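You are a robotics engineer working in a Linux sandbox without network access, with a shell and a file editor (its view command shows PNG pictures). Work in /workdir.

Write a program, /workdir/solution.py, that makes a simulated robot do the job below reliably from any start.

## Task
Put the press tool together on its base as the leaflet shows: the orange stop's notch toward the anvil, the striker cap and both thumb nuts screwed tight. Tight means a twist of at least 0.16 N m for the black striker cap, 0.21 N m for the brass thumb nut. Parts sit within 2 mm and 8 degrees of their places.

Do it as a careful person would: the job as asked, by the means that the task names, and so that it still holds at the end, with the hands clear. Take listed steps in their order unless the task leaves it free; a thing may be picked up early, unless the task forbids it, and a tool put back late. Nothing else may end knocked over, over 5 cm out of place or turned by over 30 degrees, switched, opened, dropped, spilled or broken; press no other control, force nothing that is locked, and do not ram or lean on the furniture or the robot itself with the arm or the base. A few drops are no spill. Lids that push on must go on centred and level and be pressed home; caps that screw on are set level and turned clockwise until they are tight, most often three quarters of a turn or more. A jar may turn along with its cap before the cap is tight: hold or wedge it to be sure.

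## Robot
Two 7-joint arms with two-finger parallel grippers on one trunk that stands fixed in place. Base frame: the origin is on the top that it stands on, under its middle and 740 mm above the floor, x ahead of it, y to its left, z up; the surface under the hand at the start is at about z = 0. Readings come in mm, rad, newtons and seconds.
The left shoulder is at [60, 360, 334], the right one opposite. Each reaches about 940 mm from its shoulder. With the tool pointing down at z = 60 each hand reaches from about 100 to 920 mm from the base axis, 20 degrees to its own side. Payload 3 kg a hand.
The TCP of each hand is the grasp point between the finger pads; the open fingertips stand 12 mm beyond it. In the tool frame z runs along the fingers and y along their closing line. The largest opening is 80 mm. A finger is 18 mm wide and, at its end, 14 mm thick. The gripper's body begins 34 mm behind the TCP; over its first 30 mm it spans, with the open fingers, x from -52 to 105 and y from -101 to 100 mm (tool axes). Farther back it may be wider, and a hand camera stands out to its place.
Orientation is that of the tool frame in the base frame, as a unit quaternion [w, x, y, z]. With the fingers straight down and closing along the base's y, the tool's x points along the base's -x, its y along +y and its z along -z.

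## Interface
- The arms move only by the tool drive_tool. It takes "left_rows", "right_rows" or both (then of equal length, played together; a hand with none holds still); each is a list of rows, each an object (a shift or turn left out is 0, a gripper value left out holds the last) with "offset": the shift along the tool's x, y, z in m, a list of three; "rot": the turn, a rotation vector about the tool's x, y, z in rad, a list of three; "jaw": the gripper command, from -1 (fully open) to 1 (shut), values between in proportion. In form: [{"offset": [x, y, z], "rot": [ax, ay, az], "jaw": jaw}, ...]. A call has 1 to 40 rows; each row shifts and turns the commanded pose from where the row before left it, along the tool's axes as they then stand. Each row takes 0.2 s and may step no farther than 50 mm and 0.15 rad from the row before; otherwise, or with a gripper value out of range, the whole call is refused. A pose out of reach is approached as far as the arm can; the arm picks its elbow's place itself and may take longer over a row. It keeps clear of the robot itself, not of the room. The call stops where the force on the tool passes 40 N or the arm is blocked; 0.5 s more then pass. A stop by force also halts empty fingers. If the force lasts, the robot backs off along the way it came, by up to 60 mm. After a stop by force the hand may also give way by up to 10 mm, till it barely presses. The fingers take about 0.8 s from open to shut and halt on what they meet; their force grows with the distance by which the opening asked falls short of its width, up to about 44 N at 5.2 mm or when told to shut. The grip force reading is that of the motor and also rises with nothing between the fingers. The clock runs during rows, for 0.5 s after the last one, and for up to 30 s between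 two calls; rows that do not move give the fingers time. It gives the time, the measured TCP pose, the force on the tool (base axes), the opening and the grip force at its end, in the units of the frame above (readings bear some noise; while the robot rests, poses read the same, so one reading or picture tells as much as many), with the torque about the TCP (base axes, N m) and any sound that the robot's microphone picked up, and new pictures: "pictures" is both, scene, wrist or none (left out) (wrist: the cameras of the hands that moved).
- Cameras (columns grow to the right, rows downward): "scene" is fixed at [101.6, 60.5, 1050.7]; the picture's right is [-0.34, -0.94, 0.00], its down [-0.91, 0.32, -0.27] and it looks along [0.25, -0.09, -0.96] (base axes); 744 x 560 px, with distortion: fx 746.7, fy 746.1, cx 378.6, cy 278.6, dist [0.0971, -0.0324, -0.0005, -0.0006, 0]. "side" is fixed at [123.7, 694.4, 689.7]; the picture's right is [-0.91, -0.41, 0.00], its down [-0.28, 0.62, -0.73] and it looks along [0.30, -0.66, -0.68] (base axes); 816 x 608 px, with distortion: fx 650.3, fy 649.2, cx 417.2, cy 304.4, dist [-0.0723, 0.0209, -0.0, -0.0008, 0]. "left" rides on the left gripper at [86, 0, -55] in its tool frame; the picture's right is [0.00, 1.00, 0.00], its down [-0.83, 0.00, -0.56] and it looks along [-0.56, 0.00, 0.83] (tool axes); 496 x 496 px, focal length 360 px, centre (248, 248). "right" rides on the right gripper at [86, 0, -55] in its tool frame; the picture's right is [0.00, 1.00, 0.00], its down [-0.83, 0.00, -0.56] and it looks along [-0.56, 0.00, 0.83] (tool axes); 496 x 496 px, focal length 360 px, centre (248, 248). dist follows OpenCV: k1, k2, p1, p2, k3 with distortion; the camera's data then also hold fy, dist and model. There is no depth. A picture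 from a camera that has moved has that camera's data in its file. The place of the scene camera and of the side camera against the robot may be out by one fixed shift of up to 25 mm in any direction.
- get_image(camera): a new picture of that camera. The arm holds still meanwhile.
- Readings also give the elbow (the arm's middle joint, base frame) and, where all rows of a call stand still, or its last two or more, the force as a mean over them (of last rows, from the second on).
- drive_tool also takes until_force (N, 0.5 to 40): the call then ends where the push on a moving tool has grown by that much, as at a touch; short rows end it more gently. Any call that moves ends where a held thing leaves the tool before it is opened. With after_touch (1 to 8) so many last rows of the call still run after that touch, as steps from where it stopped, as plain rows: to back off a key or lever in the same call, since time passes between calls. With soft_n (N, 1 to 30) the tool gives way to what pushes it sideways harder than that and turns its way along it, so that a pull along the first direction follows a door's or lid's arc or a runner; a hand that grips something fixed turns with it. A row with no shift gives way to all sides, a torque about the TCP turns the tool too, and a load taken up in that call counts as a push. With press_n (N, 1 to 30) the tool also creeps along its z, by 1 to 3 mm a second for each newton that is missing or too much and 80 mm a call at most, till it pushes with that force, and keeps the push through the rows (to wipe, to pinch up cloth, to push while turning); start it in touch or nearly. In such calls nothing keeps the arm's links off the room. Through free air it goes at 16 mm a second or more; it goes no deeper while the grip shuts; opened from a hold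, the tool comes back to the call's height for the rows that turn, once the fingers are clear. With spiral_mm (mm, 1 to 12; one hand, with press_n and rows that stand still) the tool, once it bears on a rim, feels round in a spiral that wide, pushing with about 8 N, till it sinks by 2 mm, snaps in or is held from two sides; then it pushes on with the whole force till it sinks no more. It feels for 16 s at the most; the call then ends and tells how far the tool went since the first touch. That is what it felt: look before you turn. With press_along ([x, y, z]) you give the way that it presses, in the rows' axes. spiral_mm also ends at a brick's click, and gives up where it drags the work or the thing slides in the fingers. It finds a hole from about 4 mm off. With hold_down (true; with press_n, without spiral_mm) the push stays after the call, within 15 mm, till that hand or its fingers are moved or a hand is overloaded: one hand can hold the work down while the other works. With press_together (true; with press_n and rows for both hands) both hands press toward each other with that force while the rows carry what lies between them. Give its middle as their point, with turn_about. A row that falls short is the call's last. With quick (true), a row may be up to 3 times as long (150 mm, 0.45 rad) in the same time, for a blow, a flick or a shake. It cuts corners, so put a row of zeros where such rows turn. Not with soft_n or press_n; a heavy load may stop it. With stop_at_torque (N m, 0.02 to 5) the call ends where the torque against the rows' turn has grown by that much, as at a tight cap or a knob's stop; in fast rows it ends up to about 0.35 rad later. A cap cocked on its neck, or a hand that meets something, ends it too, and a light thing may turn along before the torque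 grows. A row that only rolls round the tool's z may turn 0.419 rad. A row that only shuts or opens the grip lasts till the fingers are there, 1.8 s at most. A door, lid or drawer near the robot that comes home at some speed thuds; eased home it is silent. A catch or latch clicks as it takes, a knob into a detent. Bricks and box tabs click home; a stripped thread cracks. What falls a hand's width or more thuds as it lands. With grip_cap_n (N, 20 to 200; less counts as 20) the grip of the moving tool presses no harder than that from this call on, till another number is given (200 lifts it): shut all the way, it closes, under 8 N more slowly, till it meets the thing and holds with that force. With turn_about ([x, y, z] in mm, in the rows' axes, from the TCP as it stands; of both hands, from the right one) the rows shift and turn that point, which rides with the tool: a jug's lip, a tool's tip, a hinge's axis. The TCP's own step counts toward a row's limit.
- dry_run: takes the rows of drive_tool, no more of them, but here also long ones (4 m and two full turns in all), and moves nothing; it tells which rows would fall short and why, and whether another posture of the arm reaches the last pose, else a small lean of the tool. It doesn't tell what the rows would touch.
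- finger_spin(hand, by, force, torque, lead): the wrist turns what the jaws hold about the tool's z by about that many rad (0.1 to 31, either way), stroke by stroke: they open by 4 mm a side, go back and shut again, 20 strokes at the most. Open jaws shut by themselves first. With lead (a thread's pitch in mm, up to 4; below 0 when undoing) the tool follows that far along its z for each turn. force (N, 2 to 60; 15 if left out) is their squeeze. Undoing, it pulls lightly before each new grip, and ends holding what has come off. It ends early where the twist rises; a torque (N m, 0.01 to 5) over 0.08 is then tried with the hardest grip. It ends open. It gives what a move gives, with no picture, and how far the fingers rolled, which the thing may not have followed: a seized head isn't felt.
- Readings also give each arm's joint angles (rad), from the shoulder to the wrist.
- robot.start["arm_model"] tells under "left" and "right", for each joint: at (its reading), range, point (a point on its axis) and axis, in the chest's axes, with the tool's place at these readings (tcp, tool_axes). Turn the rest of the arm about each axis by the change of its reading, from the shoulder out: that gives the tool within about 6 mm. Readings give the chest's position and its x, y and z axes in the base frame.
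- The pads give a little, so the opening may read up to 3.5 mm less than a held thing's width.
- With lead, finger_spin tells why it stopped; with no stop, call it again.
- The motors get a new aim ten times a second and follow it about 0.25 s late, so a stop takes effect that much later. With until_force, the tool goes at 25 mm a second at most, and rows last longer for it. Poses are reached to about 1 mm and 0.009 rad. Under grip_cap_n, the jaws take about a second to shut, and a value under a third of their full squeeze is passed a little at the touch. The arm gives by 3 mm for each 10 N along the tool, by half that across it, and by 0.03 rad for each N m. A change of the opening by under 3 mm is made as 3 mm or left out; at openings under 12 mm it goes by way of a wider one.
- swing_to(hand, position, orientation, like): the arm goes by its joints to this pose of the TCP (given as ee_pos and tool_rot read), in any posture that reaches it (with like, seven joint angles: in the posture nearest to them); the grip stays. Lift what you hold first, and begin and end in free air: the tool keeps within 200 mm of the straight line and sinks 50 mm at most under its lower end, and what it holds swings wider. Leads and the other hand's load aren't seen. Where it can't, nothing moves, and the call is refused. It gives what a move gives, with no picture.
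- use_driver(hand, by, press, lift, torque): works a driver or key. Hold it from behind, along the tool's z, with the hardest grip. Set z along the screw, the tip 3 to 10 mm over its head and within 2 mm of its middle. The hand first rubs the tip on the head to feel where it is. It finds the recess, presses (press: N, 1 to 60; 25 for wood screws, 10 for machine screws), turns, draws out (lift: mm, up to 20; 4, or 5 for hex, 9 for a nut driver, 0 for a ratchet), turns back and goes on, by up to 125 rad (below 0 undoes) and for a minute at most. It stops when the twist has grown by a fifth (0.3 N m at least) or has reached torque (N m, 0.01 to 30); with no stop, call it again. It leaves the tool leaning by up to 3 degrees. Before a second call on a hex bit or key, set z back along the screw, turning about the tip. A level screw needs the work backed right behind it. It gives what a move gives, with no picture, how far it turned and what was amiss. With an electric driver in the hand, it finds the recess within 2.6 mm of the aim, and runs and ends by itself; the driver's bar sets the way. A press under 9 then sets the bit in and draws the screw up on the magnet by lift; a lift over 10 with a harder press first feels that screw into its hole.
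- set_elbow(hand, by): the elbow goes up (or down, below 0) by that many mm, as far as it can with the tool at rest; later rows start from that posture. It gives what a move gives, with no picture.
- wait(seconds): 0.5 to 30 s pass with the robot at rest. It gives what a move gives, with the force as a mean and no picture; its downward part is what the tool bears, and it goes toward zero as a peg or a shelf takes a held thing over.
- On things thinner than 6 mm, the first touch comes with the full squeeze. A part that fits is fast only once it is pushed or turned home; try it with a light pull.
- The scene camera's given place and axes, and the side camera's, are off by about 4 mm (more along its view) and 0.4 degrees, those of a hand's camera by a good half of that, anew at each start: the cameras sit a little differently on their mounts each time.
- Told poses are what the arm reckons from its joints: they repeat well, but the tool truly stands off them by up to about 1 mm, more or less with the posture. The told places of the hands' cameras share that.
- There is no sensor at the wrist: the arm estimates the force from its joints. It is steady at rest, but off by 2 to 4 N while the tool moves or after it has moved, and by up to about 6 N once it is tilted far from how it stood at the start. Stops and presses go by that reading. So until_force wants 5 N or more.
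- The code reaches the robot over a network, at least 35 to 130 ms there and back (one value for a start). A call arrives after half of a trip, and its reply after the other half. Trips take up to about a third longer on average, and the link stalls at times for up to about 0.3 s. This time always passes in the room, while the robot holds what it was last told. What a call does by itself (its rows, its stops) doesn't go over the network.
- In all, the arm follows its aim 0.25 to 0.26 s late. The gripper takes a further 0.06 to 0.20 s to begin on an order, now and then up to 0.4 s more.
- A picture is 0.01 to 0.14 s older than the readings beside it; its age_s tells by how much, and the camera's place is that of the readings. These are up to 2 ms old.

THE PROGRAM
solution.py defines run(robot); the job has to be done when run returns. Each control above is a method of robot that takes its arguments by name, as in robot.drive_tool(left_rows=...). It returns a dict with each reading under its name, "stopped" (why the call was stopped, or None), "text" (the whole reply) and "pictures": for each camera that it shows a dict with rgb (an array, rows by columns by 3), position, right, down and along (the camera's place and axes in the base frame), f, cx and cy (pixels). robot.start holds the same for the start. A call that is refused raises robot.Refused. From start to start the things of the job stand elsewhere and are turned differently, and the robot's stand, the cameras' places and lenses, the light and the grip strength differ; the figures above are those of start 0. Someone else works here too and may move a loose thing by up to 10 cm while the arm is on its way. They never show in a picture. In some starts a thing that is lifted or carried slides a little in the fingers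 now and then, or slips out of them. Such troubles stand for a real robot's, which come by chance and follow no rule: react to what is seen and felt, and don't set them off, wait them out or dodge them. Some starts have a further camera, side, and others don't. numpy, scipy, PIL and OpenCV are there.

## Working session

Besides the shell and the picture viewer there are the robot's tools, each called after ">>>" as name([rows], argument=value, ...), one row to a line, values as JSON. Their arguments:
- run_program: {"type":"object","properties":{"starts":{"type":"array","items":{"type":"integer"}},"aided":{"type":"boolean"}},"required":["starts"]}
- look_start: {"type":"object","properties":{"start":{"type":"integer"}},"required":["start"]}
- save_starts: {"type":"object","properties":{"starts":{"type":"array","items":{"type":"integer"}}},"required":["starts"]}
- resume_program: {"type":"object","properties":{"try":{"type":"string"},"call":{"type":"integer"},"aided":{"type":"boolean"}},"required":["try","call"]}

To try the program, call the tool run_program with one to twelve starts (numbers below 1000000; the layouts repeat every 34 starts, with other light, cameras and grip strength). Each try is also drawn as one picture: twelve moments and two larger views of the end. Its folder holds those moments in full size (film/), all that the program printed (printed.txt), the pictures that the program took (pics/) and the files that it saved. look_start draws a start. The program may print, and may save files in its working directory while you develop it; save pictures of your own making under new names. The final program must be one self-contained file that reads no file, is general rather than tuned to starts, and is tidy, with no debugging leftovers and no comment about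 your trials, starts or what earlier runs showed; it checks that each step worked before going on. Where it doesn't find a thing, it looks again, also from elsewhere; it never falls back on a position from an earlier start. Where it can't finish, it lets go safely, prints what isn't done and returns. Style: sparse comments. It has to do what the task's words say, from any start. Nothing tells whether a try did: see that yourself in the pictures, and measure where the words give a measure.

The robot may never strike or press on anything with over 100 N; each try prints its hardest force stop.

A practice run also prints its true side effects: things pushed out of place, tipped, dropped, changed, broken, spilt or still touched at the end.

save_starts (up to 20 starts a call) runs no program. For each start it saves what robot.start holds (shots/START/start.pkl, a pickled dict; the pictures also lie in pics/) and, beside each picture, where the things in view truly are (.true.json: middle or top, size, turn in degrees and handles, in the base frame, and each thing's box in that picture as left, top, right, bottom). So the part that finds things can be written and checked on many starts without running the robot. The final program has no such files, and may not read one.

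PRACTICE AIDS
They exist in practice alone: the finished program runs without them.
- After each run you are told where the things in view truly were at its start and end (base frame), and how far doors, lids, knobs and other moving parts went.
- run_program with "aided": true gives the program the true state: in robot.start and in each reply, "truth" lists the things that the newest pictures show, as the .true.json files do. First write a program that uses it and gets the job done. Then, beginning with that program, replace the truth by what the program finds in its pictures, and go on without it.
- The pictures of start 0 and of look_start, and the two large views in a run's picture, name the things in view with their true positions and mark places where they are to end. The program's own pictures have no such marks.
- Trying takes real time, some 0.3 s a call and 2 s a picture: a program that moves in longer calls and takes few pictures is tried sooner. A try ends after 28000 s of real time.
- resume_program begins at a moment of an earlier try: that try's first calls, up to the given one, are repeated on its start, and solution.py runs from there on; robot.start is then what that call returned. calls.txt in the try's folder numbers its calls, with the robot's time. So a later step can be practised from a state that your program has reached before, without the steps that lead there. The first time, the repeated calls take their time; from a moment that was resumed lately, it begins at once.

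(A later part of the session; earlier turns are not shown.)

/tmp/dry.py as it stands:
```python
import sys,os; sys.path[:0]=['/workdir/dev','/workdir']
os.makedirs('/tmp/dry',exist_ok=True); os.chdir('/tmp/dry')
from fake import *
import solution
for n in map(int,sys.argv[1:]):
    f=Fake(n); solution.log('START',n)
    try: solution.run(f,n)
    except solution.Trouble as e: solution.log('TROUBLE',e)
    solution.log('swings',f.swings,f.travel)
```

```bash
cd /workdir; cat src/70_job.py
```

```text
# ---------------------------------------------------------------- the job

THREAD_LEAD = 1.5 / (2 * np.pi)


class Job:
    """Brings the parts to their seats one by one, looking before and after each move."""

    def __init__(self, rig):
        self.rig, self.room = rig, rig.room
        self.seats = leaflet_seats()
        self.setbacks = collections.Counter()
        self.trail = []

    # ---- knowing where things are

    @property
    def base(self):
        return self.room.of("base")[0]

    def loose(self, *kinds):
        seated = [seat.part for seat in self.seats]
        return [t for t in self.room.things if t.kind in kinds and t not in seated]

    def unaccounted(self):
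        wanted = collections.Counter(kind for group in STOCK[1:] for kind in group)
        wanted.subtract(t.kind for t in self.room.things + [hand.load for hand in self.rig.hands] if t)
        return +wanted

    def view(self, picture, thing):
        """A picture in which all else near the thing only hides it."""
        near = [t for t in self.room.things if t is not thing and t.kind != "clutter" and t.distance(thing.middle) < 220]
        return picture.without(*near)

    def gone(self, pictures):
        """The loose things that the pictures fail to show where they were."""
        things = self.loose("block", *GRIPS)
        shares = [tint_shares(t.kind, t.pose, [self.view(p, t) for p in pictures if p.inside(p.project(t.middle))]) for t in things]
        return [t for t, (tinted, _, views) in zip(things, shares) if views > 0.6 and tinted < 0.2]

    def forget(self, *things):
        self.room.things = [t for t in self.room.things if t not in things]

    def look_over(self, pictures):
        self.forget(*self.gone(pictures))
        inventory(self.room, pictures, self.unaccounted())

    def take_stock(self):
        pictures = survey(self.rig)
        inventory(self.room, pictures, self.unaccounted() + collections.Counter(leaflet=2))
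        for leaflet in self.room.of("leaflet"):
            leaflet.doubt = 12.0
            self.room.things.append(leaflet_stand(leaflet))
        self.room.things += clutter(self.room, pictures)
        for shift in (110, -110):
            if set(self.unaccounted()) - {"rack"}:
                self.search(sweep(self.rig, shift))
        if not self.room.of("base"):
            raise Trouble("the base was not found")

    def search(self, pictures):
        """Looks for what is missing, also where only clutter was made out."""
        boxes = self.room.of("clutter")
        self.forget(*boxes)
        self.look_over(pictures)
        self.room.things += [box for box in boxes if all(box.distance(t.middle) > 0 for t in self.loose(*GRIPS))]

    def find_near(self, spot):
        """Looks for what is missing round the spot where it was last."""
        for distance, bearing in ((330, None), (400, 2.1), (400, -2.1)):
            self.search(self.rig.look_at(spot * (1, 1, 0), distance, bearing))
            if not set(self.unaccounted()) - {"rack"}:
                break

    def find_base(self, picture):
        """Refits the base, and with it all that is seated; False if it isn't where it was."""
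        seen = Sighting("base", self.base.pose, [self.view(picture, self.base)], 5.0, on_table(self.base.shape, 3.0))
        if seen.fit.share > 0.45:
            self.move_base(seen.pose)
        return seen.fit.share > 0.45

    def move_base(self, pose):
        change = pose @ self.base.pose.inverse()
        for thing in [self.base] + [seat.part for seat in self.seats if seat.part]:
            thing.pose, thing.doubt = change @ thing.pose, 1.0

    def relocate_base(self):
        mine = [self.base] + [seat.part for seat in self.seats if seat.part]
        for bearing in (None, 2.1, -2.1):
            pictures = [p.without(*(t for t in self.room.things if t not in mine))
                        for p in self.rig.look_at(self.base.pose.pos, 420, bearing)]
            tries = []
            for guess in candidates("base", pictures, self.base.pose.pos[:2] - 130, self.base.pose.pos[:2] + 130, 3):
                for pose in (guess, guess @ flat_pose(0, 0, 0, np.pi)):
                    stack = [Thing(seat.kind, pose @ seat.pose) for seat in self.seats if seat.part]
                    tries += [Sighting("base", pose, [p.without(*stack)], 12.0) for p in pictures]
            best = max(tries, key=lambda t: t.score, default=None)
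            if best and best.score > 0.4:
                return self.move_base(best.pose)
        raise Trouble("the base was not found again")

    def find_part(self, picture, part, closely=False):
        """Refits a loose part; False if it isn't there."""
        pictures = [self.view(picture, part)]
        if closely:
            free = freedoms(2 * np.eye(3), 0.03 * np.eye(3)) if part.pose.tilt > 0.02 else None
            seen = Sighting(part.kind, part.pose, pictures, 2.5, free)
        elif part.kind in ("plate", "stripper"):
            seen = plate_sighting(part.kind, part.pose, pictures, 8.0)
        else:
            seen = Sighting(part.kind, part.pose, pictures, 4.0 if part.kind == "dowel" else 7.0)
        if seen.score > 0.25:
            part.pose, part.doubt = seen.pose, 1.0
        return seen.score > 0.25

    def find_load(self, hand, picture):
        """Refits the part in the fingers, which can only have slid or pivoted between the pads."""
        load, (across, closing, _) = hand.load, picture.tool.rot.T
        free = freedoms([0.7 * across, 4 * np.cross(across, closing)], [0.05 * closing])
        seen = Sighting(load.kind, picture.tool @ load.pose, [picture], 0.0, free, pivot=load.pose.inverse().pos)
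        if seen.fit.share > 0.45:
            load.pose = picture.tool.inverse() @ seen.pose

    def height_over_seat(self, pictures, seat, expected):
        """How far over its seat the part is seen, trying the expected height first; None if it isn't seen."""
        pictures = [self.view(p, seat.part) for p in pictures]
        home = self.base.pose @ seat.pose
        free = freedoms(np.diag([0.7, 0.7, 2.0]), [] if seat.part.shape.round else 0.02 * np.eye(3))
        tries = [Sighting(seat.kind, home.moved(middle * UP), pictures, spread, free, [UP])
                 for middle, spread in ((expected, 2.0), (seat.depth / 2, seat.depth / 2 + 3))]
        best = tries[tries[1].fit.share > tries[0].fit.share + 0.1]
        return (best.pose.pos - home.pos)[2] if best.fit.share > 0.35 and best.tinted > 0.3 else None

    # ---- picking and setting down

    def holder(self):
        return next((hand for hand in self.rig.hands if hand.load), None)

    def check_hold(self, hand):
        if abs(hand.gap + 1.5 - hand.load.width) > 4.5:
            kind, hand.load = hand.load.kind, None
            raise Trouble(f"the {kind} is not in the fingers")

    def best_pick(self, part, grips, onward, first=False):
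        """The cheapest leg and grip for a part after which `onward(hand, load)` finds a leg too."""
        best, limit = None, np.inf
        options = [(grip.cost + 2.5 * self.setbacks[hand, grip], hand, grip) for grip in grips for hand in self.rig.hands]
        for cost, hand, grip in sorted(options, key=lambda o: o[0] + np.linalg.norm(o[1].arm.shoulder - part.pose.pos) / 1e4):
            pick = cost + 2.5 < limit and plan_pick(self.rig, hand, part, grip, limit - cost - 1)
            later = pick and onward(hand, Load(part.kind, grip.tool.inverse(), grip))
            if later and cost + pick.cost + later.cost < limit:
                best, limit = (pick, grip, later), 0 if first else cost + pick.cost + later.cost
        return best

    def direct_pick(self, part, seat):
        return self.best_pick(part, GRIPS[part.kind], lambda hand, load: plan_place(self.rig, hand, load, self.base, seat, [part]))

    def rest_leg(self, hand, load, skip=()):
        """A leg to a free spot from which the part can go on to its seat."""
        seat = next(seat for seat in self.seats if seat.kind == load.kind and not seat.part)
        spare = None
        for spot in itertools.islice(free_spots(self.room, load.shape.radius, self.base.pose.pos, skip), 8):
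            leg = plan_rest(self.rig, hand, load, spot, skip)
            if leg:
                spare, things = spare or leg, self.room.things
                self.forget(*skip)
                onward = self.direct_pick(Thing(load.kind, leg.part), seat)
                self.room.things = things
                if onward:
                    return leg
        return spare

    def pick(self, part, leg, grip, later):
        """Takes a part up, unless a look shows that the plan no longer fits."""
        hand, planned = leg.hand, part.pose
        self.setbacks[hand, grip] += 1
        hand.set_jaws(leg.gap)
        self.rig.go(hand, leg.q, [later.q])
        picture = hand.picture()
        there = self.find_part(picture, part)
        shifted = [] if self.setbacks[part.kind, "shifted"] > 1 else self.gone([picture])
        if there and not shifted and np.all(np.less(planned.apart(part.pose), (7, 0.1))):
            poses = [part.pose @ planned.inverse() @ pose for pose in leg.poses]
            hand.must_move(*poses[:-1])
            stopped = hand.move(poses[-1], until_force=12)
            there = self.find_part(hand.picture(), part, closely=True)
            if there and not stopped:
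                self.grasp(hand, part, grip, part.pose @ planned.inverse() @ leg.part)
            hand.move(*poses[-2::-1])
            if stopped:
                raise Trouble(f"the fingers did not get round the {part.kind}: {stopped}")
        self.setbacks[hand, grip] -= 1
        if hand.load:
            self.check_hold(hand)
        elif shifted or not there:
            self.setbacks[part.kind, "shifted"] += 1
            self.forget(part, *shifted)
            self.find_near(part.pose.pos)

    def grasp(self, hand, part, grip, pose):
        hand.settle(pose @ grip.tool)
        held = grip.tool.inverse()
        off = hand.pose.inverse()(pose.pos) - held.pos
        hand.set_jaws(0)
        hand.load = Load(part.kind, held.moved(off * (1, 0, 1)), grip)
        self.forget(part)
        self.trail = [pose.pos]

    def release(self, hand, gap):
        part = Thing(hand.load.kind, hand.pose @ hand.load.pose, 1.0)
        hand.set_jaws(gap)
        hand.load = None
        self.room.things.append(part)
        return part

    def put_down(self, hand):
        leg = self.rest_leg(hand, hand.load)
        if not leg:
            raise Trouble(f"there is no place to put the {hand.load.kind} down")
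        self.rig.go(hand, leg.q)
        self.trail.append(leg.part.pos)
        hand.must_move(*leg.poses[:-1])
        self.check_hold(hand)
        hand.move(leg.poses[-1], leg.poses[-1].moved(-(2 + 25 * abs(hand.load.askew)) * UP), until_force=7)
        self.release(hand, leg.gap).pose = leg.part
        hand.move(*leg.poses[-2::-1])

    def set_aside(self, part):
        """Moves a part to a free spot; False if no hand can take it."""
        grips = GRIPS[part.kind] + (ASKEW_GRIPS if part.kind == "plate" and part.pose.tilt > 0.1 else [])
        plan = self.best_pick(part, grips, lambda hand, load: self.rest_leg(hand, load, [part]), first=True)
        if plan:
            self.pick(part, *plan)
            if self.holder():
                self.put_down(self.holder())
        return bool(plan)

    def fetch(self, seat):
        """Takes up a part for the seat, or does what brings that nearer."""
        parts = sorted(self.loose(seat.kind), key=lambda t: np.linalg.norm(t.pose.pos - self.base.pose(seat.pose.pos)))
        if not parts:
            return self.find_lost(seat.kind)
        for part in parts:
            ring = part.pose(0.7 * part.shape.solids[0].outline(6.0)[0] + part.shape.height * UP)
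            above = np.concatenate([ring + height * UP for height in (4, 12, 20)])
            cover = [t for t in self.loose("plate", "stripper") if t is not part and t.distance(above).min() < -t.doubt]
            if cover and self.set_aside(cover[0]):
                return
            plan = self.direct_pick(part, seat)
            if plan:
                return self.pick(part, *plan)
        neighbours = [t for t in self.loose(*GRIPS) if t not in parts and t.distance(parts[0].middle) < 110]
        if not any(map(self.set_aside, parts + sorted(neighbours, key=lambda t: t.distance(parts[0].middle)))):
            self.forget(*parts)
            self.find_near(parts[0].pose.pos)
            raise Trouble(f"no hand can take the {seat.kind}")

    def find_lost(self, kind):
        for spot in self.trail:
            if not self.loose(kind):
                self.search(self.rig.look_at(spot * (1, 1, 0), 400))
        for shift in (0, 110):
            if not self.loose(kind):
                self.search(sweep(self.rig, shift))
        if not self.loose(kind):
            raise Hopeless(f"the {kind} was not found")

    # ---- assembling

    def deliver(self, hand, seat):
        """Brings the held part over its seat and lets it in."""
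        load, planned = hand.load, self.base.pose
        leg = self.setbacks[load] < 2 and load.kind == seat.kind and not load.askew and plan_place(self.rig, hand, load, self.base, seat)
        if not leg:
            return self.put_down(hand)
        self.setbacks[load] += 1
        self.trail.append(leg.part.pos)
        drop = (leg.poses[-1] @ load.pose).pos[2] - leg.part.pos[2]
        self.rig.go(hand, leg.q)
        self.check_hold(hand)
        picture = hand.picture()
        self.find_load(hand, picture)
        if not self.find_base(picture.without(Thing(load.kind, picture.tool @ load.pose))):
            return self.relocate_base()
        tool = self.base.pose @ planned.inverse() @ leg.part @ load.pose.inverse()
        hover, mouth = (tool.moved((seat.depth + height) * UP) for height in (HOVER, 4))
        hand.must_move(hover, mouth)
        hand.settle(mouth, load.pose.pos)
        self.check_hold(hand)
        if not self.insert(hand, tool.moved(drop * UP), to_touch=seat.torque or drop < 0.5):
            hand.move(Pose(hand.aim.pos * (1, 1, 0) + hover.pos[2] * UP, hand.aim.rot))
            raise Trouble(f"the {seat.kind} did not go in")
        self.check_hold(hand)
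        seat.part = self.release(hand, leg.gap)
        rest = drop if seat.torque else 0.0
        seat.part.pose = (self.base.pose @ seat.pose).moved(rest * UP)
        hand.move(hand.aim.moved(8 * UP), hover)
        self.confirm(hand, seat, rest)

    def insert(self, hand, goal, to_touch):
        """Lowers the load to a tool pose, feeling round for the hole if it catches on the way."""
        for attempt in range(4):
            left = hand.pose.pos[2] - goal.pos[2]
            hand.shift(-(left + 2.0 * to_touch) * UP, until_force=10)
            if hand.pose.pos[2] - goal.pos[2] < 2.5:
                return True
            before = hand.pose.pos[2]
            hand.drive([{}] * 3, press_n=12, spiral_mm=3, press_along=(-hand.pose.rot[2]).tolist())
            if hand.pose.pos[2] - goal.pos[2] < 2.5:
                return True
            if before - hand.pose.pos[2] < 1.5:
                break
        return False

    def confirm(self, hand, seat, rest):
        picture = hand.picture()
        self.find_base(picture)
        height = self.height_over_seat([picture], seat, rest)

    def tighten(self, seat):
        """Turns a cap or nut clockwise, stroke by stroke, until it bears more than the twist asked for."""
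        leg, sweep = plan_turn(self.rig, seat.part)
        hand, planned, width = leg.hand, self.base.pose, GRIPS[seat.kind][0].width
        hand.set_jaws(leg.gap)
        self.rig.go(hand, leg.q)
        if not self.find_base(hand.picture()):
            return self.relocate_base()
        hover, tool, _ = (self.base.pose @ planned.inverse() @ pose for pose in leg.poses)
        hand.must_move(hover, tool.moved(18 * UP))
        hand.must_move(tool, until_force=12)
        hand.settle(tool)
        rise, tight = (seat.part.pose.pos - self.base.pose(seat.pose.pos))[2], False
        for _ in range(int(60 / sweep)):
            hand.set_jaws(0)
            if abs(hand.gap + 1.5 - width) > 4.5:
                break
            start, feed = hand.aim, min(rise, THREAD_LEAD * sweep)
            met = hand.roll(sweep, feed, stop_at_torque=0.25)
            rise -= feed
            tight = met and self.bears(hand, start, seat.torque + 0.15, leg.gap)
            hand.set_jaws(leg.gap)
            if tight:
                break
            hand.roll_to(start.moved(-feed * UP))
        hand.shift(45 * UP)
        seat.part.pose = (self.base.pose @ seat.pose).moved(rise * UP)
        picture = hand.picture()
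        self.find_base(picture)
        height = self.height_over_seat([picture], seat, 0.0)
        seat.tight = tight
        if not tight:
            raise Trouble(f"the {seat.kind} did not come tight")

    def bears(self, hand, start, torque, gap):
        """Whether the part, gripped anew and turned on by small steps, comes to bear this twist."""
        hand.set_jaws(gap)
        hand.roll_to(Pose(hand.aim.pos, start.rot))
        hand.roll(0.06, 0)
        idle = hand.read("torque")[2]
        hand.set_jaws(0)
        for _ in range(14):
            hand.roll(0.04, 0)
            if hand.read("torque")[2] - idle > torque:
                return True
        return False

    def fill(self, seat):
        for _ in range(16):
            try:
                if seat.part and (seat.tight or not seat.torque):
                    return
                if seat.part:
                    self.tighten(seat)
                elif self.holder():
                    self.deliver(self.holder(), seat)
                else:
                    self.fetch(seat)
            except Trouble as trouble:
                print(f"{trouble}; trying again")
                for hand in self.rig.hands:
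                    if hand.pose.pos[2] < 150:
                        hand.shift(45 * UP, until_force=20)
        raise Hopeless(f"the {seat.kind} could not be put in its place")

    def finish(self):
        """Leaves both hands empty and clear of the work."""
        for hand in self.rig.hands:
            if hand.load:
                try:
                    self.put_down(hand)
                except Trouble as trouble:
                    print(trouble)
            if hand.pose.pos[2] < 400:
                any(self.rig.swing(hand, q) for q in PARKED)


def run(robot):
    job = Job(Rig(robot))
    try:
        job.take_stock()
        for seat in job.seats:
            job.fill(seat)
    except (Trouble, Hopeless) as reason:
        print(f"Giving up: {reason}")
    job.finish()
    undone = [seat.kind for seat in job.seats if not seat.part or seat.torque and not seat.tight]
    print("Not done: " + ", ".join(undone) if undone else "The press tool is together.")
```

```bash
cd /workdir; cat dev/log.py dev/fake.py dev/dry.py dev/tw.py dev/m.py dev/build.py
```

```text
# ---- development logging
import pickle as _pk, time as _tm, os as _os, sys as _sys, traceback as _tb
_LOG = open('log.txt', 'w', buffering=1)
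np.set_printoptions(precision=1, suppress=True, linewidth=200)
def log(*a): print(*a, file=_LOG)
_KIND={'press tool base':'base','brass anvil':'anvil','steel dowel':'dowel','orange back stop':'stop','black stop collar':'collar','blue die spring':'spring','silver stripper plate':'stripper','red top plate':'plate','steel punch':'punch','black striker cap':'cap','brass thumb nut':'nut','wooden pin block':'block','wooden plate rest':'rack','press tool leaflet':'leaflet'}
class Spy:
    truth = None
    def __init__(s, robot):
        s._r = robot; s.start = robot.start; s.Refused = robot.Refused; s.n = 0; s.last = robot.start; s.job = None
        _os.makedirs('rec', exist_ok=True)
    def __getattr__(s, name):
        f = getattr(s._r, name)
        def g(**kw):
            s.n += 1
            try: r = f(**kw)
            except s.Refused as e:
                log(f'  #{s.n} REFUSED', name, e, np.array(kw.get('position', 0)), np.round(kw.get('like', 0), 2).tolist()); raise
            if name == 'get_image':
                Spy.truth = r.get('truth')
                c = kw['camera']
                p = dict(r['pictures'][c]); p['rgb'] = cv2.imencode('.png', p['rgb'])[1]
                state = s.job and {'things': [(t.kind, t.pose.pos, t.pose.rot) for t in s.job.room.things], 'loads': {h.name: (h.load.kind, h.load.pose.pos, h.load.pose.rot) for h in s.job.rig.hands if h.load}}
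                _pk.dump((c, p, dict({k: v for k, v in s.last.items() if k not in ('pictures', 'text', 'truth', 'arm_model')}, state=state), r.get('truth')), open(f'rec/{s.n:04d}_{c}.pkl', 'wb'))
                log(f'  #{s.n} pic {c}')
            else:
                s.last = r
                h = kw.get('hand') or ('left' if 'left_rows' in kw else 'right')
                o = {k: (round(v, 2) if isinstance(v, float) else v) for k, v in kw.items() if k not in ('hand', 'left_rows', 'right_rows', 'position', 'orientation', 'like', 'press_along')}
                extra = (r['stopped'] or '').split('): ')[-1][:60]
                heard = [l for l in r.get('text', '').split('\n') if 'sound' in l or 'micro' in l or 'hear' in l]
                log(f"  #{s.n} t{r['time']} {name[:5]} {h[0]}", np.array(r[h + '_ee_pos']), 'F', np.array(r[h + '_ft_force']), 'Tz', r[h + '_torque'][2], 'gap', r[h + '_finger_gap'], r[h + '_grip_force'], o or '', extra or '', heard or '')
            return r
        return g
def _vs_truth(kind, middle):
    T = [t for t in Spy.truth or [] if _KIND.get(t['name']) == kind]
    if not T: return ''
    t = min(T, key=lambda t: np.linalg.norm(middle - t['centre']))
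    return f"err {middle - t['centre']} true tilt {t.get('tilt')}"
def _show(x):
    if isinstance(x, Sighting): return f'<{x.kind} {x.middle} tilt {np.degrees(x.pose.tilt):.0f} s{x.score:.2f} sh{x.fit.share:.2f} n{x.fit.count} t{x.tinted:.2f} c{x.crowded:.2f} {_vs_truth(x.kind, x.middle)}>'
    if isinstance(x, Thing): return f'<{x.kind} {x.pose.pos}>'
    if isinstance(x, Seat): return f'seat:{x.kind}'
    if isinstance(x, Hand): return x.name
    if isinstance(x, Leg): return f'leg({x.hand.name} {x.cost:.1f} gap {x.gap})'
    if isinstance(x, Grip): return f'grip({x.width} {x.cost:.1f} askew {x.askew})'
    if isinstance(x, (list, tuple)): return '[' + ' '.join(filter(None, map(_show, x))) + ']'
    if isinstance(x, (Picture, Pose)): return ''
    return f'{x:.2f}' if isinstance(x, float) else str(x)
_DEPTH = [0]
_SEEN = []
def _wrap(cls, name, before=True, seen=False):
    f = getattr(cls, name)
    def g(self, *a, **k):
        if before: log('>', name, *map(_show, a))
        t = _tm.process_time(); del _SEEN[:]
        r = f(self, *a, **k)
        if not before: log('<', name, '->', _show(r), *(map(_show, _SEEN[-6:]) if seen else ()), '%.1fs' % (_tm.process_time() - t))
        return r
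    setattr(cls, name, g)
for _n in ('pick', 'put_down', 'set_aside', 'deliver', 'tighten', 'find_near', 'find_lost', 'relocate_base', 'finish'): _wrap(Job, _n)
for _n in ('find_base', 'find_part', 'find_load', 'height_over_seat'): _wrap(Job, _n, False, True)
for _n in ('direct_pick', 'insert', 'bears'): _wrap(Job, _n, False)
_si = Sighting.__init__
def _si2(self, *a, **k): _si(self, *a, **k); _SEEN.append(self)
Sighting.__init__ = _si2
_inv = inventory
def inventory(room, pictures, wanted):
    old = list(room.things); w = dict(wanted); t = _tm.process_time(); _inv(room, pictures, wanted); del _SEEN[:]
    log('< inventory', w if len(w) < 8 else '', 'missing', dict(+wanted), room.right_wall, room.back_wall, '%.1fs' % (_tm.process_time() - t))
    for t in room.things:
        if t not in old: log('    ', _show(t))
_clutter = clutter
def clutter(room, pictures):
    r = _clutter(room, pictures); log('< clutter', [(t.pose.pos[:2].round().tolist(), t.shape.solids[0].half[:2].round().tolist()) for t in r]); return r
_gone = Job.gone
def _gone2(self, pictures):
    r = _gone(self, pictures)
    if r: log('< GONE', _show(r))
    return r
Job.gone = _gone2
_ji = Job.__init__
def _ji2(self, rig): _ji(self, rig); rig.robot.job = self
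Job.__init__ = _ji2
_print = print
def print(*a, **k):
    if not k: _print('!!', *a, file=_LOG)
    _print(*a, **k)
_run = run
def run(robot):
    try: _run(Spy(robot))
    except Exception:
        log('!! CRASH', _tb.format_exc()); raise
    log('cpu', _tm.process_time())
# stand-in for the robot: kinematics, flat-shaded pictures, grasping; no contact physics
from tw import *
COL={'base':(185,185,172),'anvil':(190,150,50),'nut':(190,150,50),'dowel':(190,190,178),'stop':(230,110,25),'collar':(30,32,30),'cap':(34,34,36),'spring':(35,55,95),'stripper':(205,205,190),'plate':(170,25,20),'punch':(190,190,178),'block':(160,120,78),'rack':(150,112,75),'leaflet':(210,208,195)}
def rawtruth(n):
    T=things(n)
    for run in glob.glob(f'/workdir/runs/01[1-3]_start{n+34}'):
        for f in glob.glob(run+'/rec/*.pkl'):
            for t in pickle.load(open(f,'rb'))[3] or []:
                if not any(o['name']==t['name'] and np.linalg.norm(np.subtract(o['centre'],t['centre']))<5 for o in T): T.append(t)
    if n in LEAF and not any('press tool leaflet'==t['name'] for t in T): T.append({'name':'press tool leaflet','centre':[*LEAF[n],133],'yaw':-90})
    return T
def world(n):
    R=[t for t in rawtruth(n) if t['name'] in KIND]; W=true_things(R)
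    for t,r in zip(W,R):
        if t.kind=='plate' and r.get('tilt'):
            rest=[o for o in W if o.kind in('rack','stop')]; best=None
            ring=np.concatenate([SHAPES['plate'].solids[0].outline(4.0)[0]*k for k in(1,.6,.2)])
            for a in np.arange(0,6.28,.05):
                rot=from_rotvec(np.radians(r['tilt'])*vec(np.cos(a),np.sin(a),0))@rot_z(np.radians(r['yaw'])); P=Pose(r['centre']-rot@(10*UP),rot); pts=P(ring)
                e=abs(pts[:,2].min())+abs(min([o.shape.distance(o.pose.inverse()(pts)).min() for o in rest]+[9]))
                if best is None or e<best[0]: best=e,P
            t.pose=best[1]
    if not any(t.kind=='block' for t in W):
        a,b=[t for t in W if t.kind=='dowel']; W.append(Thing('block',flat_pose(*a.pose((46,0,0))[:2],0,a.pose.yaw)))
    return W
class Fake:
    class Refused(Exception): pass
    def __init__(s,n,hook=None):
        s.start=dict(start(n)); s.r={k:v for k,v in s.start.items() if k!='pictures'}; s.wall=WALL[n]; s.W=world(n); s.hook=hook
        s.arms={h:Arm(s.start['arm_model'][h],s.start['chest position']) for h in('left','right')}
        s.q={h:np.array(s.start[h+'_joint angles'])*s.arms[h].signs for h in s.arms}; s.swings=0; s.held={}; s.turned={}; s.worst=99
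        s.base=[t for t in s.W if t.kind=='base'][0]
        s.start['pictures']={h:s.get_image(h)['pictures'][h] for h in s.arms}
    def tool(s,h): return s.arms[h].tool(s.q[h])
    def reply(s,stopped=None):
        for h,a in s.arms.items():
            P=s.tool(h); s.r[h+'_ee_pos']=P.pos; s.r[h+'_tool_rot']=np.roll(Rotation.from_matrix(P.rot).as_quat(),1); s.r[h+'_joint angles']=s.q[h]*a.signs
            if h in s.held: s.held[h][0].pose=P@s.held[h][1]
        if s.hook: s.hook(s)
        return dict(s.r,stopped=stopped)
    def swing_to(s,hand,position,orientation,like):
        s.q[hand]=np.array(like)*s.arms[hand].signs; s.swings+=1; return s.reply()
    def floor(s,t):
        l=s.base.pose.inverse()(t.pose.pos)
        for seat in leaflet_seats():
            if seat.kind==t.kind and np.linalg.norm((l-seat.pose.pos)[:2])<3:
                return seat.pose.pos[2]+(max(seat.drops[0]-s.turned.get(t,0)*THREAD_LEAD,0) if seat.torque else 0),seat
        return 0,None
    def jaw(s,h,gap):
        P=s.tool(h)
        if gap<5 and h not in s.held:
            for t in s.W:
                if t.kind in GRIPS:
                    pts=P(np.array([(x,y,z) for y in np.arange(-40,40,.25) for x,z in((0,0),(0,5),(0,10),(-6,8),(6,8))]))
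                    ins=(t.shape.distance(t.pose.inverse()(pts))<0).reshape(-1,5).any(1)
                    if ins.any() and abs(np.flatnonzero(ins).mean()-160)<16: s.held[h]=t,P.inverse()@t.pose; s.r[h+'_finger_gap']=ins.sum()/4-1.2; return
        elif gap>5 and h in s.held:
            t=s.held.pop(h)[0]; t.pose=flat_pose(*t.pose.pos[:2],s.floor(t)[0],t.pose.yaw)
        if h not in s.held: s.r[h+'_finger_gap']=gap
    def drive_tool(s,left_rows=None,right_rows=None,**kw):
        h='left' if left_rows else 'right'; a=s.arms[h]; P=s.tool(h); s.r[h+'_torque']=[0,0,0]
        for row in left_rows or right_rows:
            turn=np.array(row.get('rot',(0,0,0)),float)
            if np.linalg.norm(turn)>(.15 if np.abs(turn[:2]).max()>1e-9 else .419) or np.linalg.norm(row.get('offset',0))>.05: raise s.Refused('row too long')
            Q=P@Pose(np.array(row.get('offset',(0,0,0)))*1000,from_rotvec(turn)); stop=None
            if h in s.held:
                t,rel=s.held[h]; z,seat=s.floor(t); low=(Q@rel).pos[2]-z
                if seat and seat.torque and turn[2]>.01 and low<12:
                    if z<=seat.pose.pos[2]:
                        s.r[h+'_torque']=[0,0,.45]
                        if 'stop_at_torque' in kw: return s.reply('torque')
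                    s.turned[t]=s.turned.get(t,0)+turn[2]
                elif low<0 and 'until_force' in kw: Q=Q.moved(-low*UP); stop='force'
            P=Q; s.q[h]=a.follow(s.q[h][None],P)[0][0]; s.reply()
            if 'jaw' in row: s.jaw(h,40*(1-row['jaw']))
            if stop: return s.reply(stop)
        return s.reply()
    def get_image(s,camera):
        C=s.tool(camera)@CAMERA_MOUNT; im=np.full((992,992,3),(190,180,165),np.uint8); inv=C.inverse()
        def px(p):
            l=inv(p); return np.int32(np.clip(l[:,:2]/np.maximum(l[:,2:],5)*720+495.5,-9000,9000)*16),l[:,2].min()>5
        for x in range(-110,740,50):
            for y in range(s.wall,1000,50):
                u,ok=px(np.array([(x,y,0),(x+50,y,0),(x+50,y+50,0),(x,y+50,0)],float))
                if ok: cv2.fillConvexPoly(im,u,(125,140,118),8,4)
        for t,so in sorted([(t,so) for t in s.W for so in t.shape.solids],key=lambda a:(a[0].pose((0,0,a[1].z1 if a[1].z1<100 else 60 if a[1].z1<110 else 121))[2]+a[0].shape.height*.01)):
            ring=so.outline(2.0)[0]; top,ok=px(t.pose(ring+so.z1*UP)); z0=so.z0
            if t.kind=='base' and z0==24: z0=max([24]+[o.pose.pos[2]+o.shape.height for o in s.W if o.kind=='collar' and np.linalg.norm((o.pose.pos-t.pose(so.centre))[:2])<3 and o.pose.pos[2]<30])
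            cut=max(z0,(24 if s.floor(t)[1] else 20 if t.kind=='dowel' and abs(t.pose.pos[2]-6)<1 else 0)-t.pose.pos[2]) if t.kind in('anvil','dowel') else z0
            bot,ok2=px(t.pose(ring+cut*UP))
            if ok and ok2:
                c=np.array(COL[t.kind],float); k=.8 if so.z1<100 else .72
                cv2.fillConvexPoly(im,cv2.convexHull(np.r_[top,bot]),tuple(c*k),8,4); cv2.fillConvexPoly(im,top,tuple(c*(1 if so.z1<100 else 1.15)),8,4)
                for pts,_ in t.shape.marks:
                    if abs(pts[0,2]-so.z1)<.1: cv2.fillPoly(im,[px(t.pose(pts))[0]],tuple(c*.7),8,4)
        rgb=cv2.resize(im,(496,496),interpolation=cv2.INTER_AREA)
        truth=[{'name':[k for k,v in KIND.items() if v==t.kind][0],'centre':t.middle,'tilt':round(np.degrees(t.pose.tilt))} for t in s.W]
        return {'pictures':{camera:dict(rgb=rgb,f=360.,cx=248.,cy=248.,position=C.pos,right=C.rot[:,0],down=C.rot[:,1],along=C.rot[:,2])},'truth':truth}
    def wait(s,**kw): return s.reply()
import sys,os,time; sys.path[:0]=['/workdir/dev','/workdir']
n=int(sys.argv[1]); d=f'/tmp/dry/{n}'; os.system(f'rm -rf {d}'); os.makedirs(d); os.chdir(d)
from fake import *
cv2.setNumThreads(1)
import solution
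solution.Hand.calibrate=lambda *a:None
hook=None
if len(sys.argv)>2: import hooks; hook=getattr(hooks,sys.argv[2])()
f=Fake(n,hook); t=time.time()
import io,contextlib
out=io.StringIO()
with contextlib.redirect_stdout(out): solution.run(f)
L=open('log.txt').read()
print(n,'%.0fs'%(time.time()-t),'swings',f.swings,'rests',L.count('> put_down'),'picks',L.count('> pick'),out.getvalue().replace('\n',' | ')[-400:])
# true worlds for offline checks
import sys; sys.path.insert(0,'/workdir/dev')
from sol import *
from truth import things
import pickle
np.set_printoptions(precision=2,suppress=True,linewidth=200)
KIND={'press tool base':'base','brass anvil':'anvil','steel dowel':'dowel','orange back stop':'stop','black stop collar':'collar','blue die spring':'spring','silver stripper plate':'stripper','red top plate':'plate','steel punch':'punch','black striker cap':'cap','brass thumb nut':'nut','wooden pin block':'block','wooden plate rest':'rack','press tool leaflet':'leaflet'}
def true_things(T):
    out=[]
    for t in T:
        k=KIND.get(t['name'])
        if not k: continue
        x,y,z=t['centre'];a=np.radians(t['yaw'])
        if k=='leaflet': P=flat_pose(x,y,0,a)@Pose((0,-96.5,0),rot_x(LEAFLET_LEAN))
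        else: P=flat_pose(x,y,z-t['size'][2]/2,a)
        out.append(Thing(k,P,10 if k=='leaflet' else 1))
    return out
def start(s): return pickle.load(open(f'/workdir/shots/{s}/start.pkl','rb'))
WALL={0:-540,1:-540,2:-1040,3:-540,4:-590,5:-540,6:-640,7:-540,8:-540,9:-540,10:-540,11:-1040,12:-640,13:-640,14:-940,15:-1040,16:-740,17:-640,18:-540,19:-740,20:-540,21:-740,22:-540,23:-540,24:-640,25:-740,26:-540,27:-590,28:-540,29:-740,30:-840,31:-640,32:-640,33:-640}
LEAF={2:(610,-380),3:(610,20),8:(610,0),11:(630,-410),14:(610,-350),15:(640,-460),18:(620,0),26:(610,20),32:(610,0)}
def true_room(s):
    r=Room(); r.right_wall=WALL[s]+5; r.back_wall=690 if s in(4,13,27,28) else 740
    T=things(s)
    if s in LEAF: T.append({'name':'press tool leaflet','centre':[*LEAF[s],133],'yaw':-90})
    r.things=true_things(T); return r
import glob, os
class FakeRobot:
    class Refused(Exception): pass
    def __init__(s,start): s.start=start
_S0=None
def rec(path):
    global _S0
    _S0=_S0 or start(0)
    c,p,reading,truth=pickle.load(open(path,'rb')); p['rgb']=cv2.imdecode(p['rgb'],1)
    reading=dict(reading,arm_model=_S0['arm_model'])
    return c,p,reading,truth
def draw(pic,things,others=(),scale=1,col=(0,255,255),im=None):
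    if im is None: im=cv2.resize(np.ascontiguousarray(pic.rgb[:,:,::-1]),None,fx=scale,fy=scale,interpolation=cv2.INTER_CUBIC)
    for t in things:
        blockers=pic.blockers; pic.blockers=[b for b in blockers if b is not t]
        _,px,n=pic.edges_of(t.shape,t.pose,[o for o in others if o is not t]); pic.blockers=blockers
        for u in (px+.5)*scale-.5: im[int(round(u[1])),int(round(u[0]))]=col
    return im
def pictures(run,only=None):
    """a rig and the recorded hand pictures of a run, calibrated"""
    if not run.startswith('/'): run='/workdir/runs/'+run
    out=[]; rig=None
    for f in sorted(glob.glob(run+'/rec/*.pkl')):
        if rig and only is not None and int(os.path.basename(f)[:4]) not in only: continue
        c,p,reading,truth=rec(f)
        if c not in('left','right'): continue
        if rig is None:
            rig=Rig(FakeRobot(dict(reading,left_finger_gap=80,right_finger_gap=80)))
            for h in rig.hands:
                h.calibrate(dict(p,rgb=cv2.imread(f'{run}/pics/000_{h.name}.png')[:,:,::-1]))
            if only is not None and int(os.path.basename(f)[:4]) not in only: continue
        rig.reading=reading; h=rig.hands[c=='right']
        pic=h.picture(p); pic.rgb=p['rgb']; pic.truth=true_things(truth or []); pic.raw=truth; pic.name=run[-10:]+'/'+os.path.basename(f)[:-4]; pic.gap=h.gap; pic.grip=reading[c+'_grip_force']; pic.hand=h
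        out.append(pic)
    return rig,out
def all_truth(pics):
    out=[]
    for p in pics:
        for t in p.raw or []:
            if not any(o['name']==t['name'] and np.linalg.norm(np.subtract(o['centre'],t['centre']))<3 for o in out): out.append(t)
    return out
def tile(ims,cols,path='/workdir/view/a.png'):
    h=max(i.shape[0] for i in ims); w=max(i.shape[1] for i in ims)
    ims=[cv2.copyMakeBorder(i if i.ndim==3 else np.dstack([i]*3),0,h-i.shape[0],0,w-i.shape[1],0) for i in ims]
    while len(ims)%cols: ims.append(ims[0]*0)
    cv2.imwrite(path,np.vstack([np.hstack(ims[i:i+cols]) for i in range(0,len(ims),cols)]))
import json
def fit_dims(make,D,obs,iters=4,fixed=(),reach=3):
    """obs: list of [picture,pose,free,others]; returns dims"""
    from scipy.spatial import cKDTree
    D=dict(D); keys=[k for k in D if k not in fixed]
    for it in range(iters):
        sh=make(**D); H=np.eye(len(keys))*1.0; g=np.zeros(len(keys)); shares=[]
        alt=[make(**dict(D,**{k:D[k]+.3})) for k in keys]
        for a in alt: a.step=.3
        for o in obs:
            pic,P0,free,others=o[:4]
            f=Fit(sh,P0,[pic],free,others,reaches=(6,4,3,2.5)); shares.append(f.share); o[4:]=[f]
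            pts,px,n=pic.edges_of(sh,f.pose,others)
            if len(pts)<15: continue
            off,w=pic.find_edges(px,n,reach); w=w/(1+(off/(1.5 if it<2 else .7))**2)**2
            slope=np.stack([((pic.project(pts+.1*e)-px)*n).sum(1)*10 for e in np.eye(3)],1)
            Jp=np.c_[slope,np.cross(pts-f.pose(sh.height/2*UP),slope)]@free
            Jd=[]
            for a in alt:
                _,px2,n2=pic.edges_of(a,f.pose)
                d,i=cKDTree(np.c_[px2,8*np.abs(n2)]).query(np.c_[px,8*np.abs(n)])
                v=((px2[i]-px)*n2[i]).sum(1)*np.sign((n*n2[i]).sum(1))/.3
                Jd.append(np.where((d<6)&(np.abs(v)<8),v,0))
            Jd=np.array(Jd).T
            A=Jp.T@(Jp*w[:,None])+np.eye(Jp.shape[1])*4; B=Jp.T@(Jd*w[:,None])
            st=np.linalg.pinv(free)@np.r_[f.pose(sh.height/2*UP)-P0(sh.height/2*UP),to_rotvec(f.pose.rot@P0.rot.T)]
            H+=Jd.T@(Jd*w[:,None])-B.T@np.linalg.solve(A,B); g+=Jd.T@(w*off)-B.T@np.linalg.solve(A,Jp.T@(w*off)-4*st)
        d=np.linalg.solve(H+3*np.eye(len(keys)),g)
        for k,v in zip(keys,d): D[k]+=float(np.clip(v,-1.5,1.5))
        print('share',np.percentile(shares,[0,25,50,100]))
    print({k:round(v,2) for k,v in D.items()})
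    return D
import sys; sys.path.insert(0,'/workdir/dev')
import pickle,cv2,numpy as np,glob
run,cols,scale=sys.argv[1],int(sys.argv[2]),float(sys.argv[3]); ims=[]
for n in sys.argv[4:]:
    f=glob.glob(f'/workdir/runs/{run}/rec/{int(n):04d}_*')[0]
    im=cv2.imdecode(pickle.load(open(f,'rb'))[1]['rgb'],1)[:,:,::-1].copy()
    im=cv2.resize(im,None,fx=scale*496/im.shape[1],fy=scale*496/im.shape[0],interpolation=cv2.INTER_CUBIC if scale>1 else cv2.INTER_AREA); cv2.putText(im,n,(5,16),0,.5,(0,0,255),1); ims.append(im)
while len(ims)%cols: ims.append(ims[0]*0)
cv2.imwrite('/workdir/view/a.png',np.vstack([np.hstack(ims[i:i+cols]) for i in range(0,len(ims),cols)]))
import glob,sys
def text(skip=()): return ''.join(open(f).read() for f in sorted(glob.glob('/workdir/src/*.py')) if not any(k in f for k in skip))
if __name__=='__main__':
    t=text()
    open('/workdir/dev/sol.py','w').write(t)
    if len(sys.argv)>1:
        for f in sys.argv[1:]:
            if f!='final': t+='\n'+open(f).read()
        open('/workdir/solution.py','w').write(t)
```

```bash
cd /workdir; sed -i 's/best = tries\[tries\[1\].fit.share > tries\[0\].fit.share + 0.1\]/best = tries[1] if tries[1].fit.share > tries[0].fit.share + 0.1 else tries[0]/' src/70_job.py; python3 dev/build.py dev/log.py; (OMP_NUM_THREADS=1 timeout 560 python3 dev/dry.py 0 2>&1 | tail -20) & (OMP_NUM_THREADS=1 timeout 560 python3 dev/dry.py 9 2>&1 | tail -20); wait; grep -v "^  #" /tmp/dry/0/log.txt | cut -c1-220 | sed -n '18,90p'
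```

```text
0 160s swings 68 rests 0 picks 12 nd can turn the cap; trying again | no hand can turn the cap; trying again | no hand can turn the cap; trying again | no hand can turn the cap; trying again | no hand can turn the cap; trying again | no hand can turn the cap; trying again | no hand can turn the cap; trying again | no hand can turn the cap; trying again | Giving up: the cap could not be put in its place | Not done: cap, nut, nut | 
9 249s swings 105 rests 0 picks 12 again | the base was not found again; trying again | the base was not found again; trying again | the base was not found again; trying again | the base was not found again; trying again | the base was not found again; trying again | the base was not found again; trying again | the base was not found again; trying again | Giving up: the cap could not be put in its place | Not done: cap, nut, nut | 
     <dowel [ 275.8 -151.    23. ] tilt 0 s0.94 sh0.94 n127 t1.00 c0.42 err [-0.2  0.   0. ] true tilt 0>
     <dowel [ 281.8 -190.7   23. ] tilt 0 s0.96 sh0.96 n132 t0.99 c0.45 err [-0.2  0.3  0. ] true tilt 0>
< clutter []
< direct_pick -> [leg(right 0.9 gap 52) grip(30 2.3 askew 0.0) leg(right 1.9 gap 38)] 17.1s
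> pick <anvil [235.  133.9  11. ] tilt 0 s1.00 sh1.00 n237 t1.00 c0.00 err [-0.  -0.1  0. ] true tilt 0> leg(right 0.9 gap 52) grip(30 2.3 askew 0.0) leg(right 1.9 gap 38)
< find_part -> True <anvil [235. 134.  11.] tilt 0 s1.00 sh1.00 n80 t1.00 c0.00 err [-0.  0.  0.] true tilt 0> 0.1s
< find_part -> True <anvil [235. 134.  11.] tilt 0 s0.98 sh0.98 n84 t1.00 c0.00 err [ 0. -0.  0.] true tilt 0> 0.0s
> deliver right seat:anvil
< find_load -> None <anvil [384.9  39.9  53.6] tilt 0 s1.00 sh1.00 n68 t1.00 c0.40 err [ 0.  -0.   0.6] true tilt 0> 0.0s
< find_base -> True <base [385.   39.9  60.8] tilt 0 s0.64 sh0.74 n294 t1.00 c0.13 err [-0.  -0.1  0. ] true tilt 0> 0.1s
< insert -> True 0.0s
< find_base -> True <base [385.   39.9  60.8] tilt 0 s0.50 sh0.64 n265 t0.90 c0.14 err [ 0.  -0.1  0. ] true tilt 0> 0.1s
< height_over_seat -> 1.09 <anvil [385.   39.8  26.1] tilt 0 s1.00 sh1.00 n78 t1.00 c0.40 err [ 0.  -0.1  1.1] true tilt 0> <anvil [385.   39.8  26.1] tilt 0 s1.00 sh1.00 n78 t1.00 c0.40 err [ 0.  -0.1  1.1] true tilt 0>
< direct_pick -> [leg(left 1.4 gap 30) grip(8 0.0 askew 0.0) leg(left 1.5 gap 16)] 3.6s
> pick <dowel [ 275.8 -151.    23. ] tilt 0 s0.94 sh0.94 n127 t1.00 c0.42 err [-0.2  0.   0. ] true tilt 0> leg(left 1.4 gap 30) grip(8 0.0 askew 0.0) leg(left 1.5 gap 16)
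< find_part -> True <dowel [ 276.2 -151.4   23. ] tilt 0 s0.96 sh0.96 n46 t1.00 c0.47 err [ 0.2 -0.4  0. ] true tilt 0> 0.1s
< find_part -> True <dowel [ 276.2 -151.4   23. ] tilt 0 s0.89 sh0.89 n54 t1.00 c0.52 err [ 0.2 -0.4  0. ] true tilt 0> 0.1s
> deliver left seat:dowel
< find_load -> None <dowel [355.6  72.2  58.8] tilt 2 s0.56 sh0.81 n34 t1.00 c0.51 err [-0.   0.  -0.2] true tilt 0> 0.0s
< find_base -> True <base [384.9  40.1  60.7] tilt 0 s0.41 sh0.64 n235 t0.97 c0.74 err [-0.1  0.1 -0. ] true tilt 0> 0.1s
< insert -> True 0.0s
< find_base -> True <base [384.9  40.2  60.7] tilt 0 s0.45 sh0.64 n245 t0.98 c0.73 err [-0.1  0.2 -0. ] true tilt 0> 0.1s
< height_over_seat -> 0.60 <dowel [355.5  72.   31.6] tilt 0 s0.63 sh0.98 n54 t1.00 c0.97 err [-0.1  0.5  0.6] true tilt 0> <dowel [355.5  72.   31.6] tilt 0 s0.63 sh0.98 n54 t1.00 c0.97 err [-0.1  0.6  0.6] true tilt 0>
< direct_pick -> [leg(left 1.3 gap 30) grip(8 0.0 askew 0.0) leg(left 1.2 gap 16)] 4.2s
> pick <dowel [ 281.8 -190.7   23. ] tilt 0 s0.96 sh0.96 n132 t0.99 c0.45 err [-0.2  0.3  0. ] true tilt 0> leg(left 1.3 gap 30) grip(8 0.0 askew 0.0) leg(left 1.2 gap 16)
< find_part -> True <dowel [ 281.9 -191.6   23. ] tilt 0 s0.91 sh0.91 n46 t1.00 c0.47 err [-0.1 -0.6  0. ] true tilt 0> 0.1s
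< find_part -> True <dowel [ 282.  -191.5   23. ] tilt 0 s0.91 sh0.91 n54 t1.00 c0.43 err [-0.  -0.5  0. ] true tilt 0> 0.1s
> deliver left seat:dowel
< find_load -> None <dowel [402.9  80.2  59.3] tilt 3 s0.60 sh0.88 n34 t1.00 c0.47 err [-0.   0.3  0.3] true tilt 0> 0.0s
< find_base -> True <base [385.1  40.2  60.7] tilt 0 s0.43 sh0.65 n228 t0.97 c0.71 err [ 0.1  0.2 -0. ] true tilt 0> 0.1s
< insert -> True 0.0s
< find_base -> True <base [385.1  40.2  60.7] tilt 0 s0.40 sh0.61 n240 t0.98 c0.75 err [ 0.1  0.2 -0. ] true tilt 0> 0.1s
< height_over_seat -> 0.97 <dowel [403.1  79.4  32. ] tilt 0 s0.65 sh1.00 n58 t1.00 c0.97 err [-0.1  1.   1. ] true tilt 0> <dowel [403.1  79.4  32. ] tilt 0 s0.65 sh1.00 n58 t1.00 c0.97 err [-0.1  1.   1. ] true tilt 0>
< direct_pick -> [leg(left 0.3 gap 44) grip(22 1.0 askew 0.0) leg(left 3.0 gap 30)] 1.4s
> pick <stop [384.1 173.    6. ] tilt 0 s1.00 sh1.00 n411 t1.00 c0.00 err [0.1 0.  0. ] true tilt 0> leg(left 0.3 gap 44) grip(22 1.0 askew 0.0) leg(left 3.0 gap 30)
< find_part -> True <stop [384. 173.   6.] tilt 0 s0.99 sh0.99 n137 t1.00 c0.00 err [0. 0. 0.] true tilt 0> 0.1s
< find_part -> True <stop [384. 173.   6.] tilt 0 s0.99 sh0.99 n137 t1.00 c0.01 err [0. 0. 0.] true tilt 0> 0.1s
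> deliver left seat:stop
< find_load -> None <stop [379.6  73.7  72.2] tilt 0 s0.98 sh0.98 n115 t1.00 c0.26 err [-0.2  0.   0.2] true tilt 0> 0.0s
< find_base -> True <base [384.9  40.   60.7] tilt 0 s0.41 sh0.70 n202 t0.91 c0.18 err [-0.1  0.  -0. ] true tilt 0> 0.1s
< insert -> True 0.0s
< find_base -> True <base [384.9  40.2  60.7] tilt 0 s0.49 sh0.62 n274 t0.82 c0.10 err [-0.1  0.2 -0. ] true tilt 0> 0.2s
< height_over_seat -> 0.69 <stop [379.5  73.5  30.7] tilt 0 s0.86 sh0.86 n100 t0.91 c0.30 err [-0.5 -0.1  0.7] true tilt 0> <stop [379.5  73.6  30.7] tilt 0 s0.86 sh0.86 n102 t0.91 c0.29 err [-0.4 -0.1  0.7] true tilt 0>
< direct_pick -> [leg(right 0.6 gap 48) grip(26 0.0 askew 0.0) leg(right 1.1 gap 34)] 0.9s
> pick <collar [382. -76.  13.] tilt 0 s0.97 sh0.97 n232 t0.99 c0.00 err [ 0. -0.  0.] true tilt 0> leg(right 0.6 gap 48) grip(26 0.0 askew 0.0) leg(right 1.1 gap 34)
< find_part -> True <collar [381.9 -76.   13. ] tilt 0 s0.90 sh0.90 n82 t1.00 c0.00 err [-0.1 -0.   0. ] true tilt 0> 0.1s
< find_part -> True <collar [381.5 -76.   13. ] tilt 0 s0.70 sh0.70 n88 t1.00 c0.00 err [-0.5 -0.   0. ] true tilt 0> 0.1s
> deliver right seat:collar
< find_load -> None <collar [325.2  30.7 153.5] tilt 0 s0.81 sh0.81 n64 t1.00 c0.38 err [-0.9 -0.2  0.5] true tilt 0> 0.0s
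< find_base -> True <base [384.6  40.   60.7] tilt 0 s0.87 sh0.87 n351 t0.88 c0.03 err [-0.4  0.  -0. ] true tilt 0> 0.1s
< insert -> True 0.0s
< find_base -> True <base [384.7  40.   60.7] tilt 0 s0.89 sh0.89 n451 t0.88 c0.22 err [-0.3 -0.  -0. ] true tilt 0> 0.1s
< height_over_seat -> 1.87 <collar [325.4  30.6  38.9] tilt 0 s0.80 sh0.80 n54 t0.99 c0.40 err [-0.9 -0.2  1.9] true tilt 0> <collar [325.3  30.6  39. ] tilt 0 s0.80 sh0.80 n54 t0.99 c0.40 err [-1.  -0.2  2. ] true tilt 
< direct_pick -> [leg(left 1.5 gap 48) grip(26 0.0 askew 0.0) leg(left 1.1 gap 34)] 5.0s
> pick <collar [ 103. -113.   13.] tilt 0 s0.80 sh0.80 n256 t0.98 c0.00 err [-0.  0.  0.] true tilt 0> leg(left 1.5 gap 48) grip(26 0.0 askew 0.0) leg(left 1.1 gap 34)
< find_part -> True <collar [ 103.1 -113.    13. ] tilt 0 s0.93 sh0.93 n82 t1.00 c0.00 err [ 0.1 -0.   0. ] true tilt 0> 0.0s
< find_part -> True <collar [ 103.2 -113.1   13. ] tilt 0 s0.78 sh0.78 n88 t1.00 c0.00 err [ 0.2 -0.1  0. ] true tilt 0> 0.0s
> deliver left seat:collar
< find_load -> None <collar [444.3  49.8 153.4] tilt 1 s0.78 sh0.78 n64 t1.00 c0.19 err [0.4 0.6 0.4] true tilt 0> 0.0s
< find_base -> True <base [385.2  40.1  60.7] tilt 0 s0.63 sh0.63 n354 t0.83 c0.23 err [ 0.2  0.1 -0. ] true tilt 0> 0.2s
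< insert -> True 0.0s
< find_base -> True <base [384.4  39.3  60.7] tilt 0 s0.67 sh0.67 n324 t0.81 c0.26 err [-0.6 -0.7 -0. ] true tilt 0> 0.3s
< height_over_seat -> 0.31 <collar [443.7  48.5  37.3] tilt 0 s0.69 sh0.87 n38 t1.00 c0.40 err [-0.2 -0.3  0.3] true tilt 0> <collar [443.8  48.5  37.4] tilt 0 s0.75 sh0.88 n41 t1.00 c0.40 err [-0.2 -0.2  0.4] true tilt 
< direct_pick -> [leg(left 4.2 gap 45) grip(36 1.6 askew 0.0) leg(left 1.4 gap 44)] 2.6s
> pick <stripper [226.1 273.   18. ] tilt 0 s1.00 sh1.00 n457 t1.00 c0.10 err [0.1 0.  0. ] true tilt 0> leg(left 4.2 gap 45) grip(36 1.6 askew 0.0) leg(left 1.4 gap 44)
< find_part -> True <stripper [226.  272.9  18. ] tilt 0 s1.00 sh1.00 n204 t1.00 c0.10 err [ 0.  -0.1  0. ] true tilt 0> <stripper [228.6 292.7   4. ] tilt 0 s0.27 sh0.27 n157 t1.00 c0.40 err [  2.6  19.7 -14. ] true til
< find_part -> True <stripper [225.9 273.   18. ] tilt 0 s0.71 sh0.71 n204 t1.00 c0.14 err [-0.1 -0.   0. ] true tilt 0> 0.1s
> deliver left seat:stripper
< find_load -> None <stripper [400.9 -64.3 144.3] tilt 0 s0.97 sh0.97 n184 t1.00 c0.33 err [0.5 0.1 0.3] true tilt 0> 0.1s
< find_base -> True <base [384.2  40.   60.7] tilt 0 s0.25 sh0.82 n134 t0.74 c0.56 err [-0.8 -0.  -0. ] true tilt 0> 0.2s
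< insert -> True 0.0s
< find_base -> True <base [384.7  40.   60.7] tilt 0 s0.77 sh0.77 n340 t0.86 c0.09 err [-0.3 -0.  -0. ] true tilt 0> 0.3s
< height_over_seat -> 1.14 <stripper [384.6  40.1  55.1] tilt 0 s0.93 sh0.93 n133 t1.00 c0.71 err [0.9 0.1 1.1] true tilt 0> <stripper [384.6  40.1  55.1] tilt 0 s0.93 sh0.93 n133 t1.00 c0.72 err [0.9 0.1 1.1] true tilt 
```

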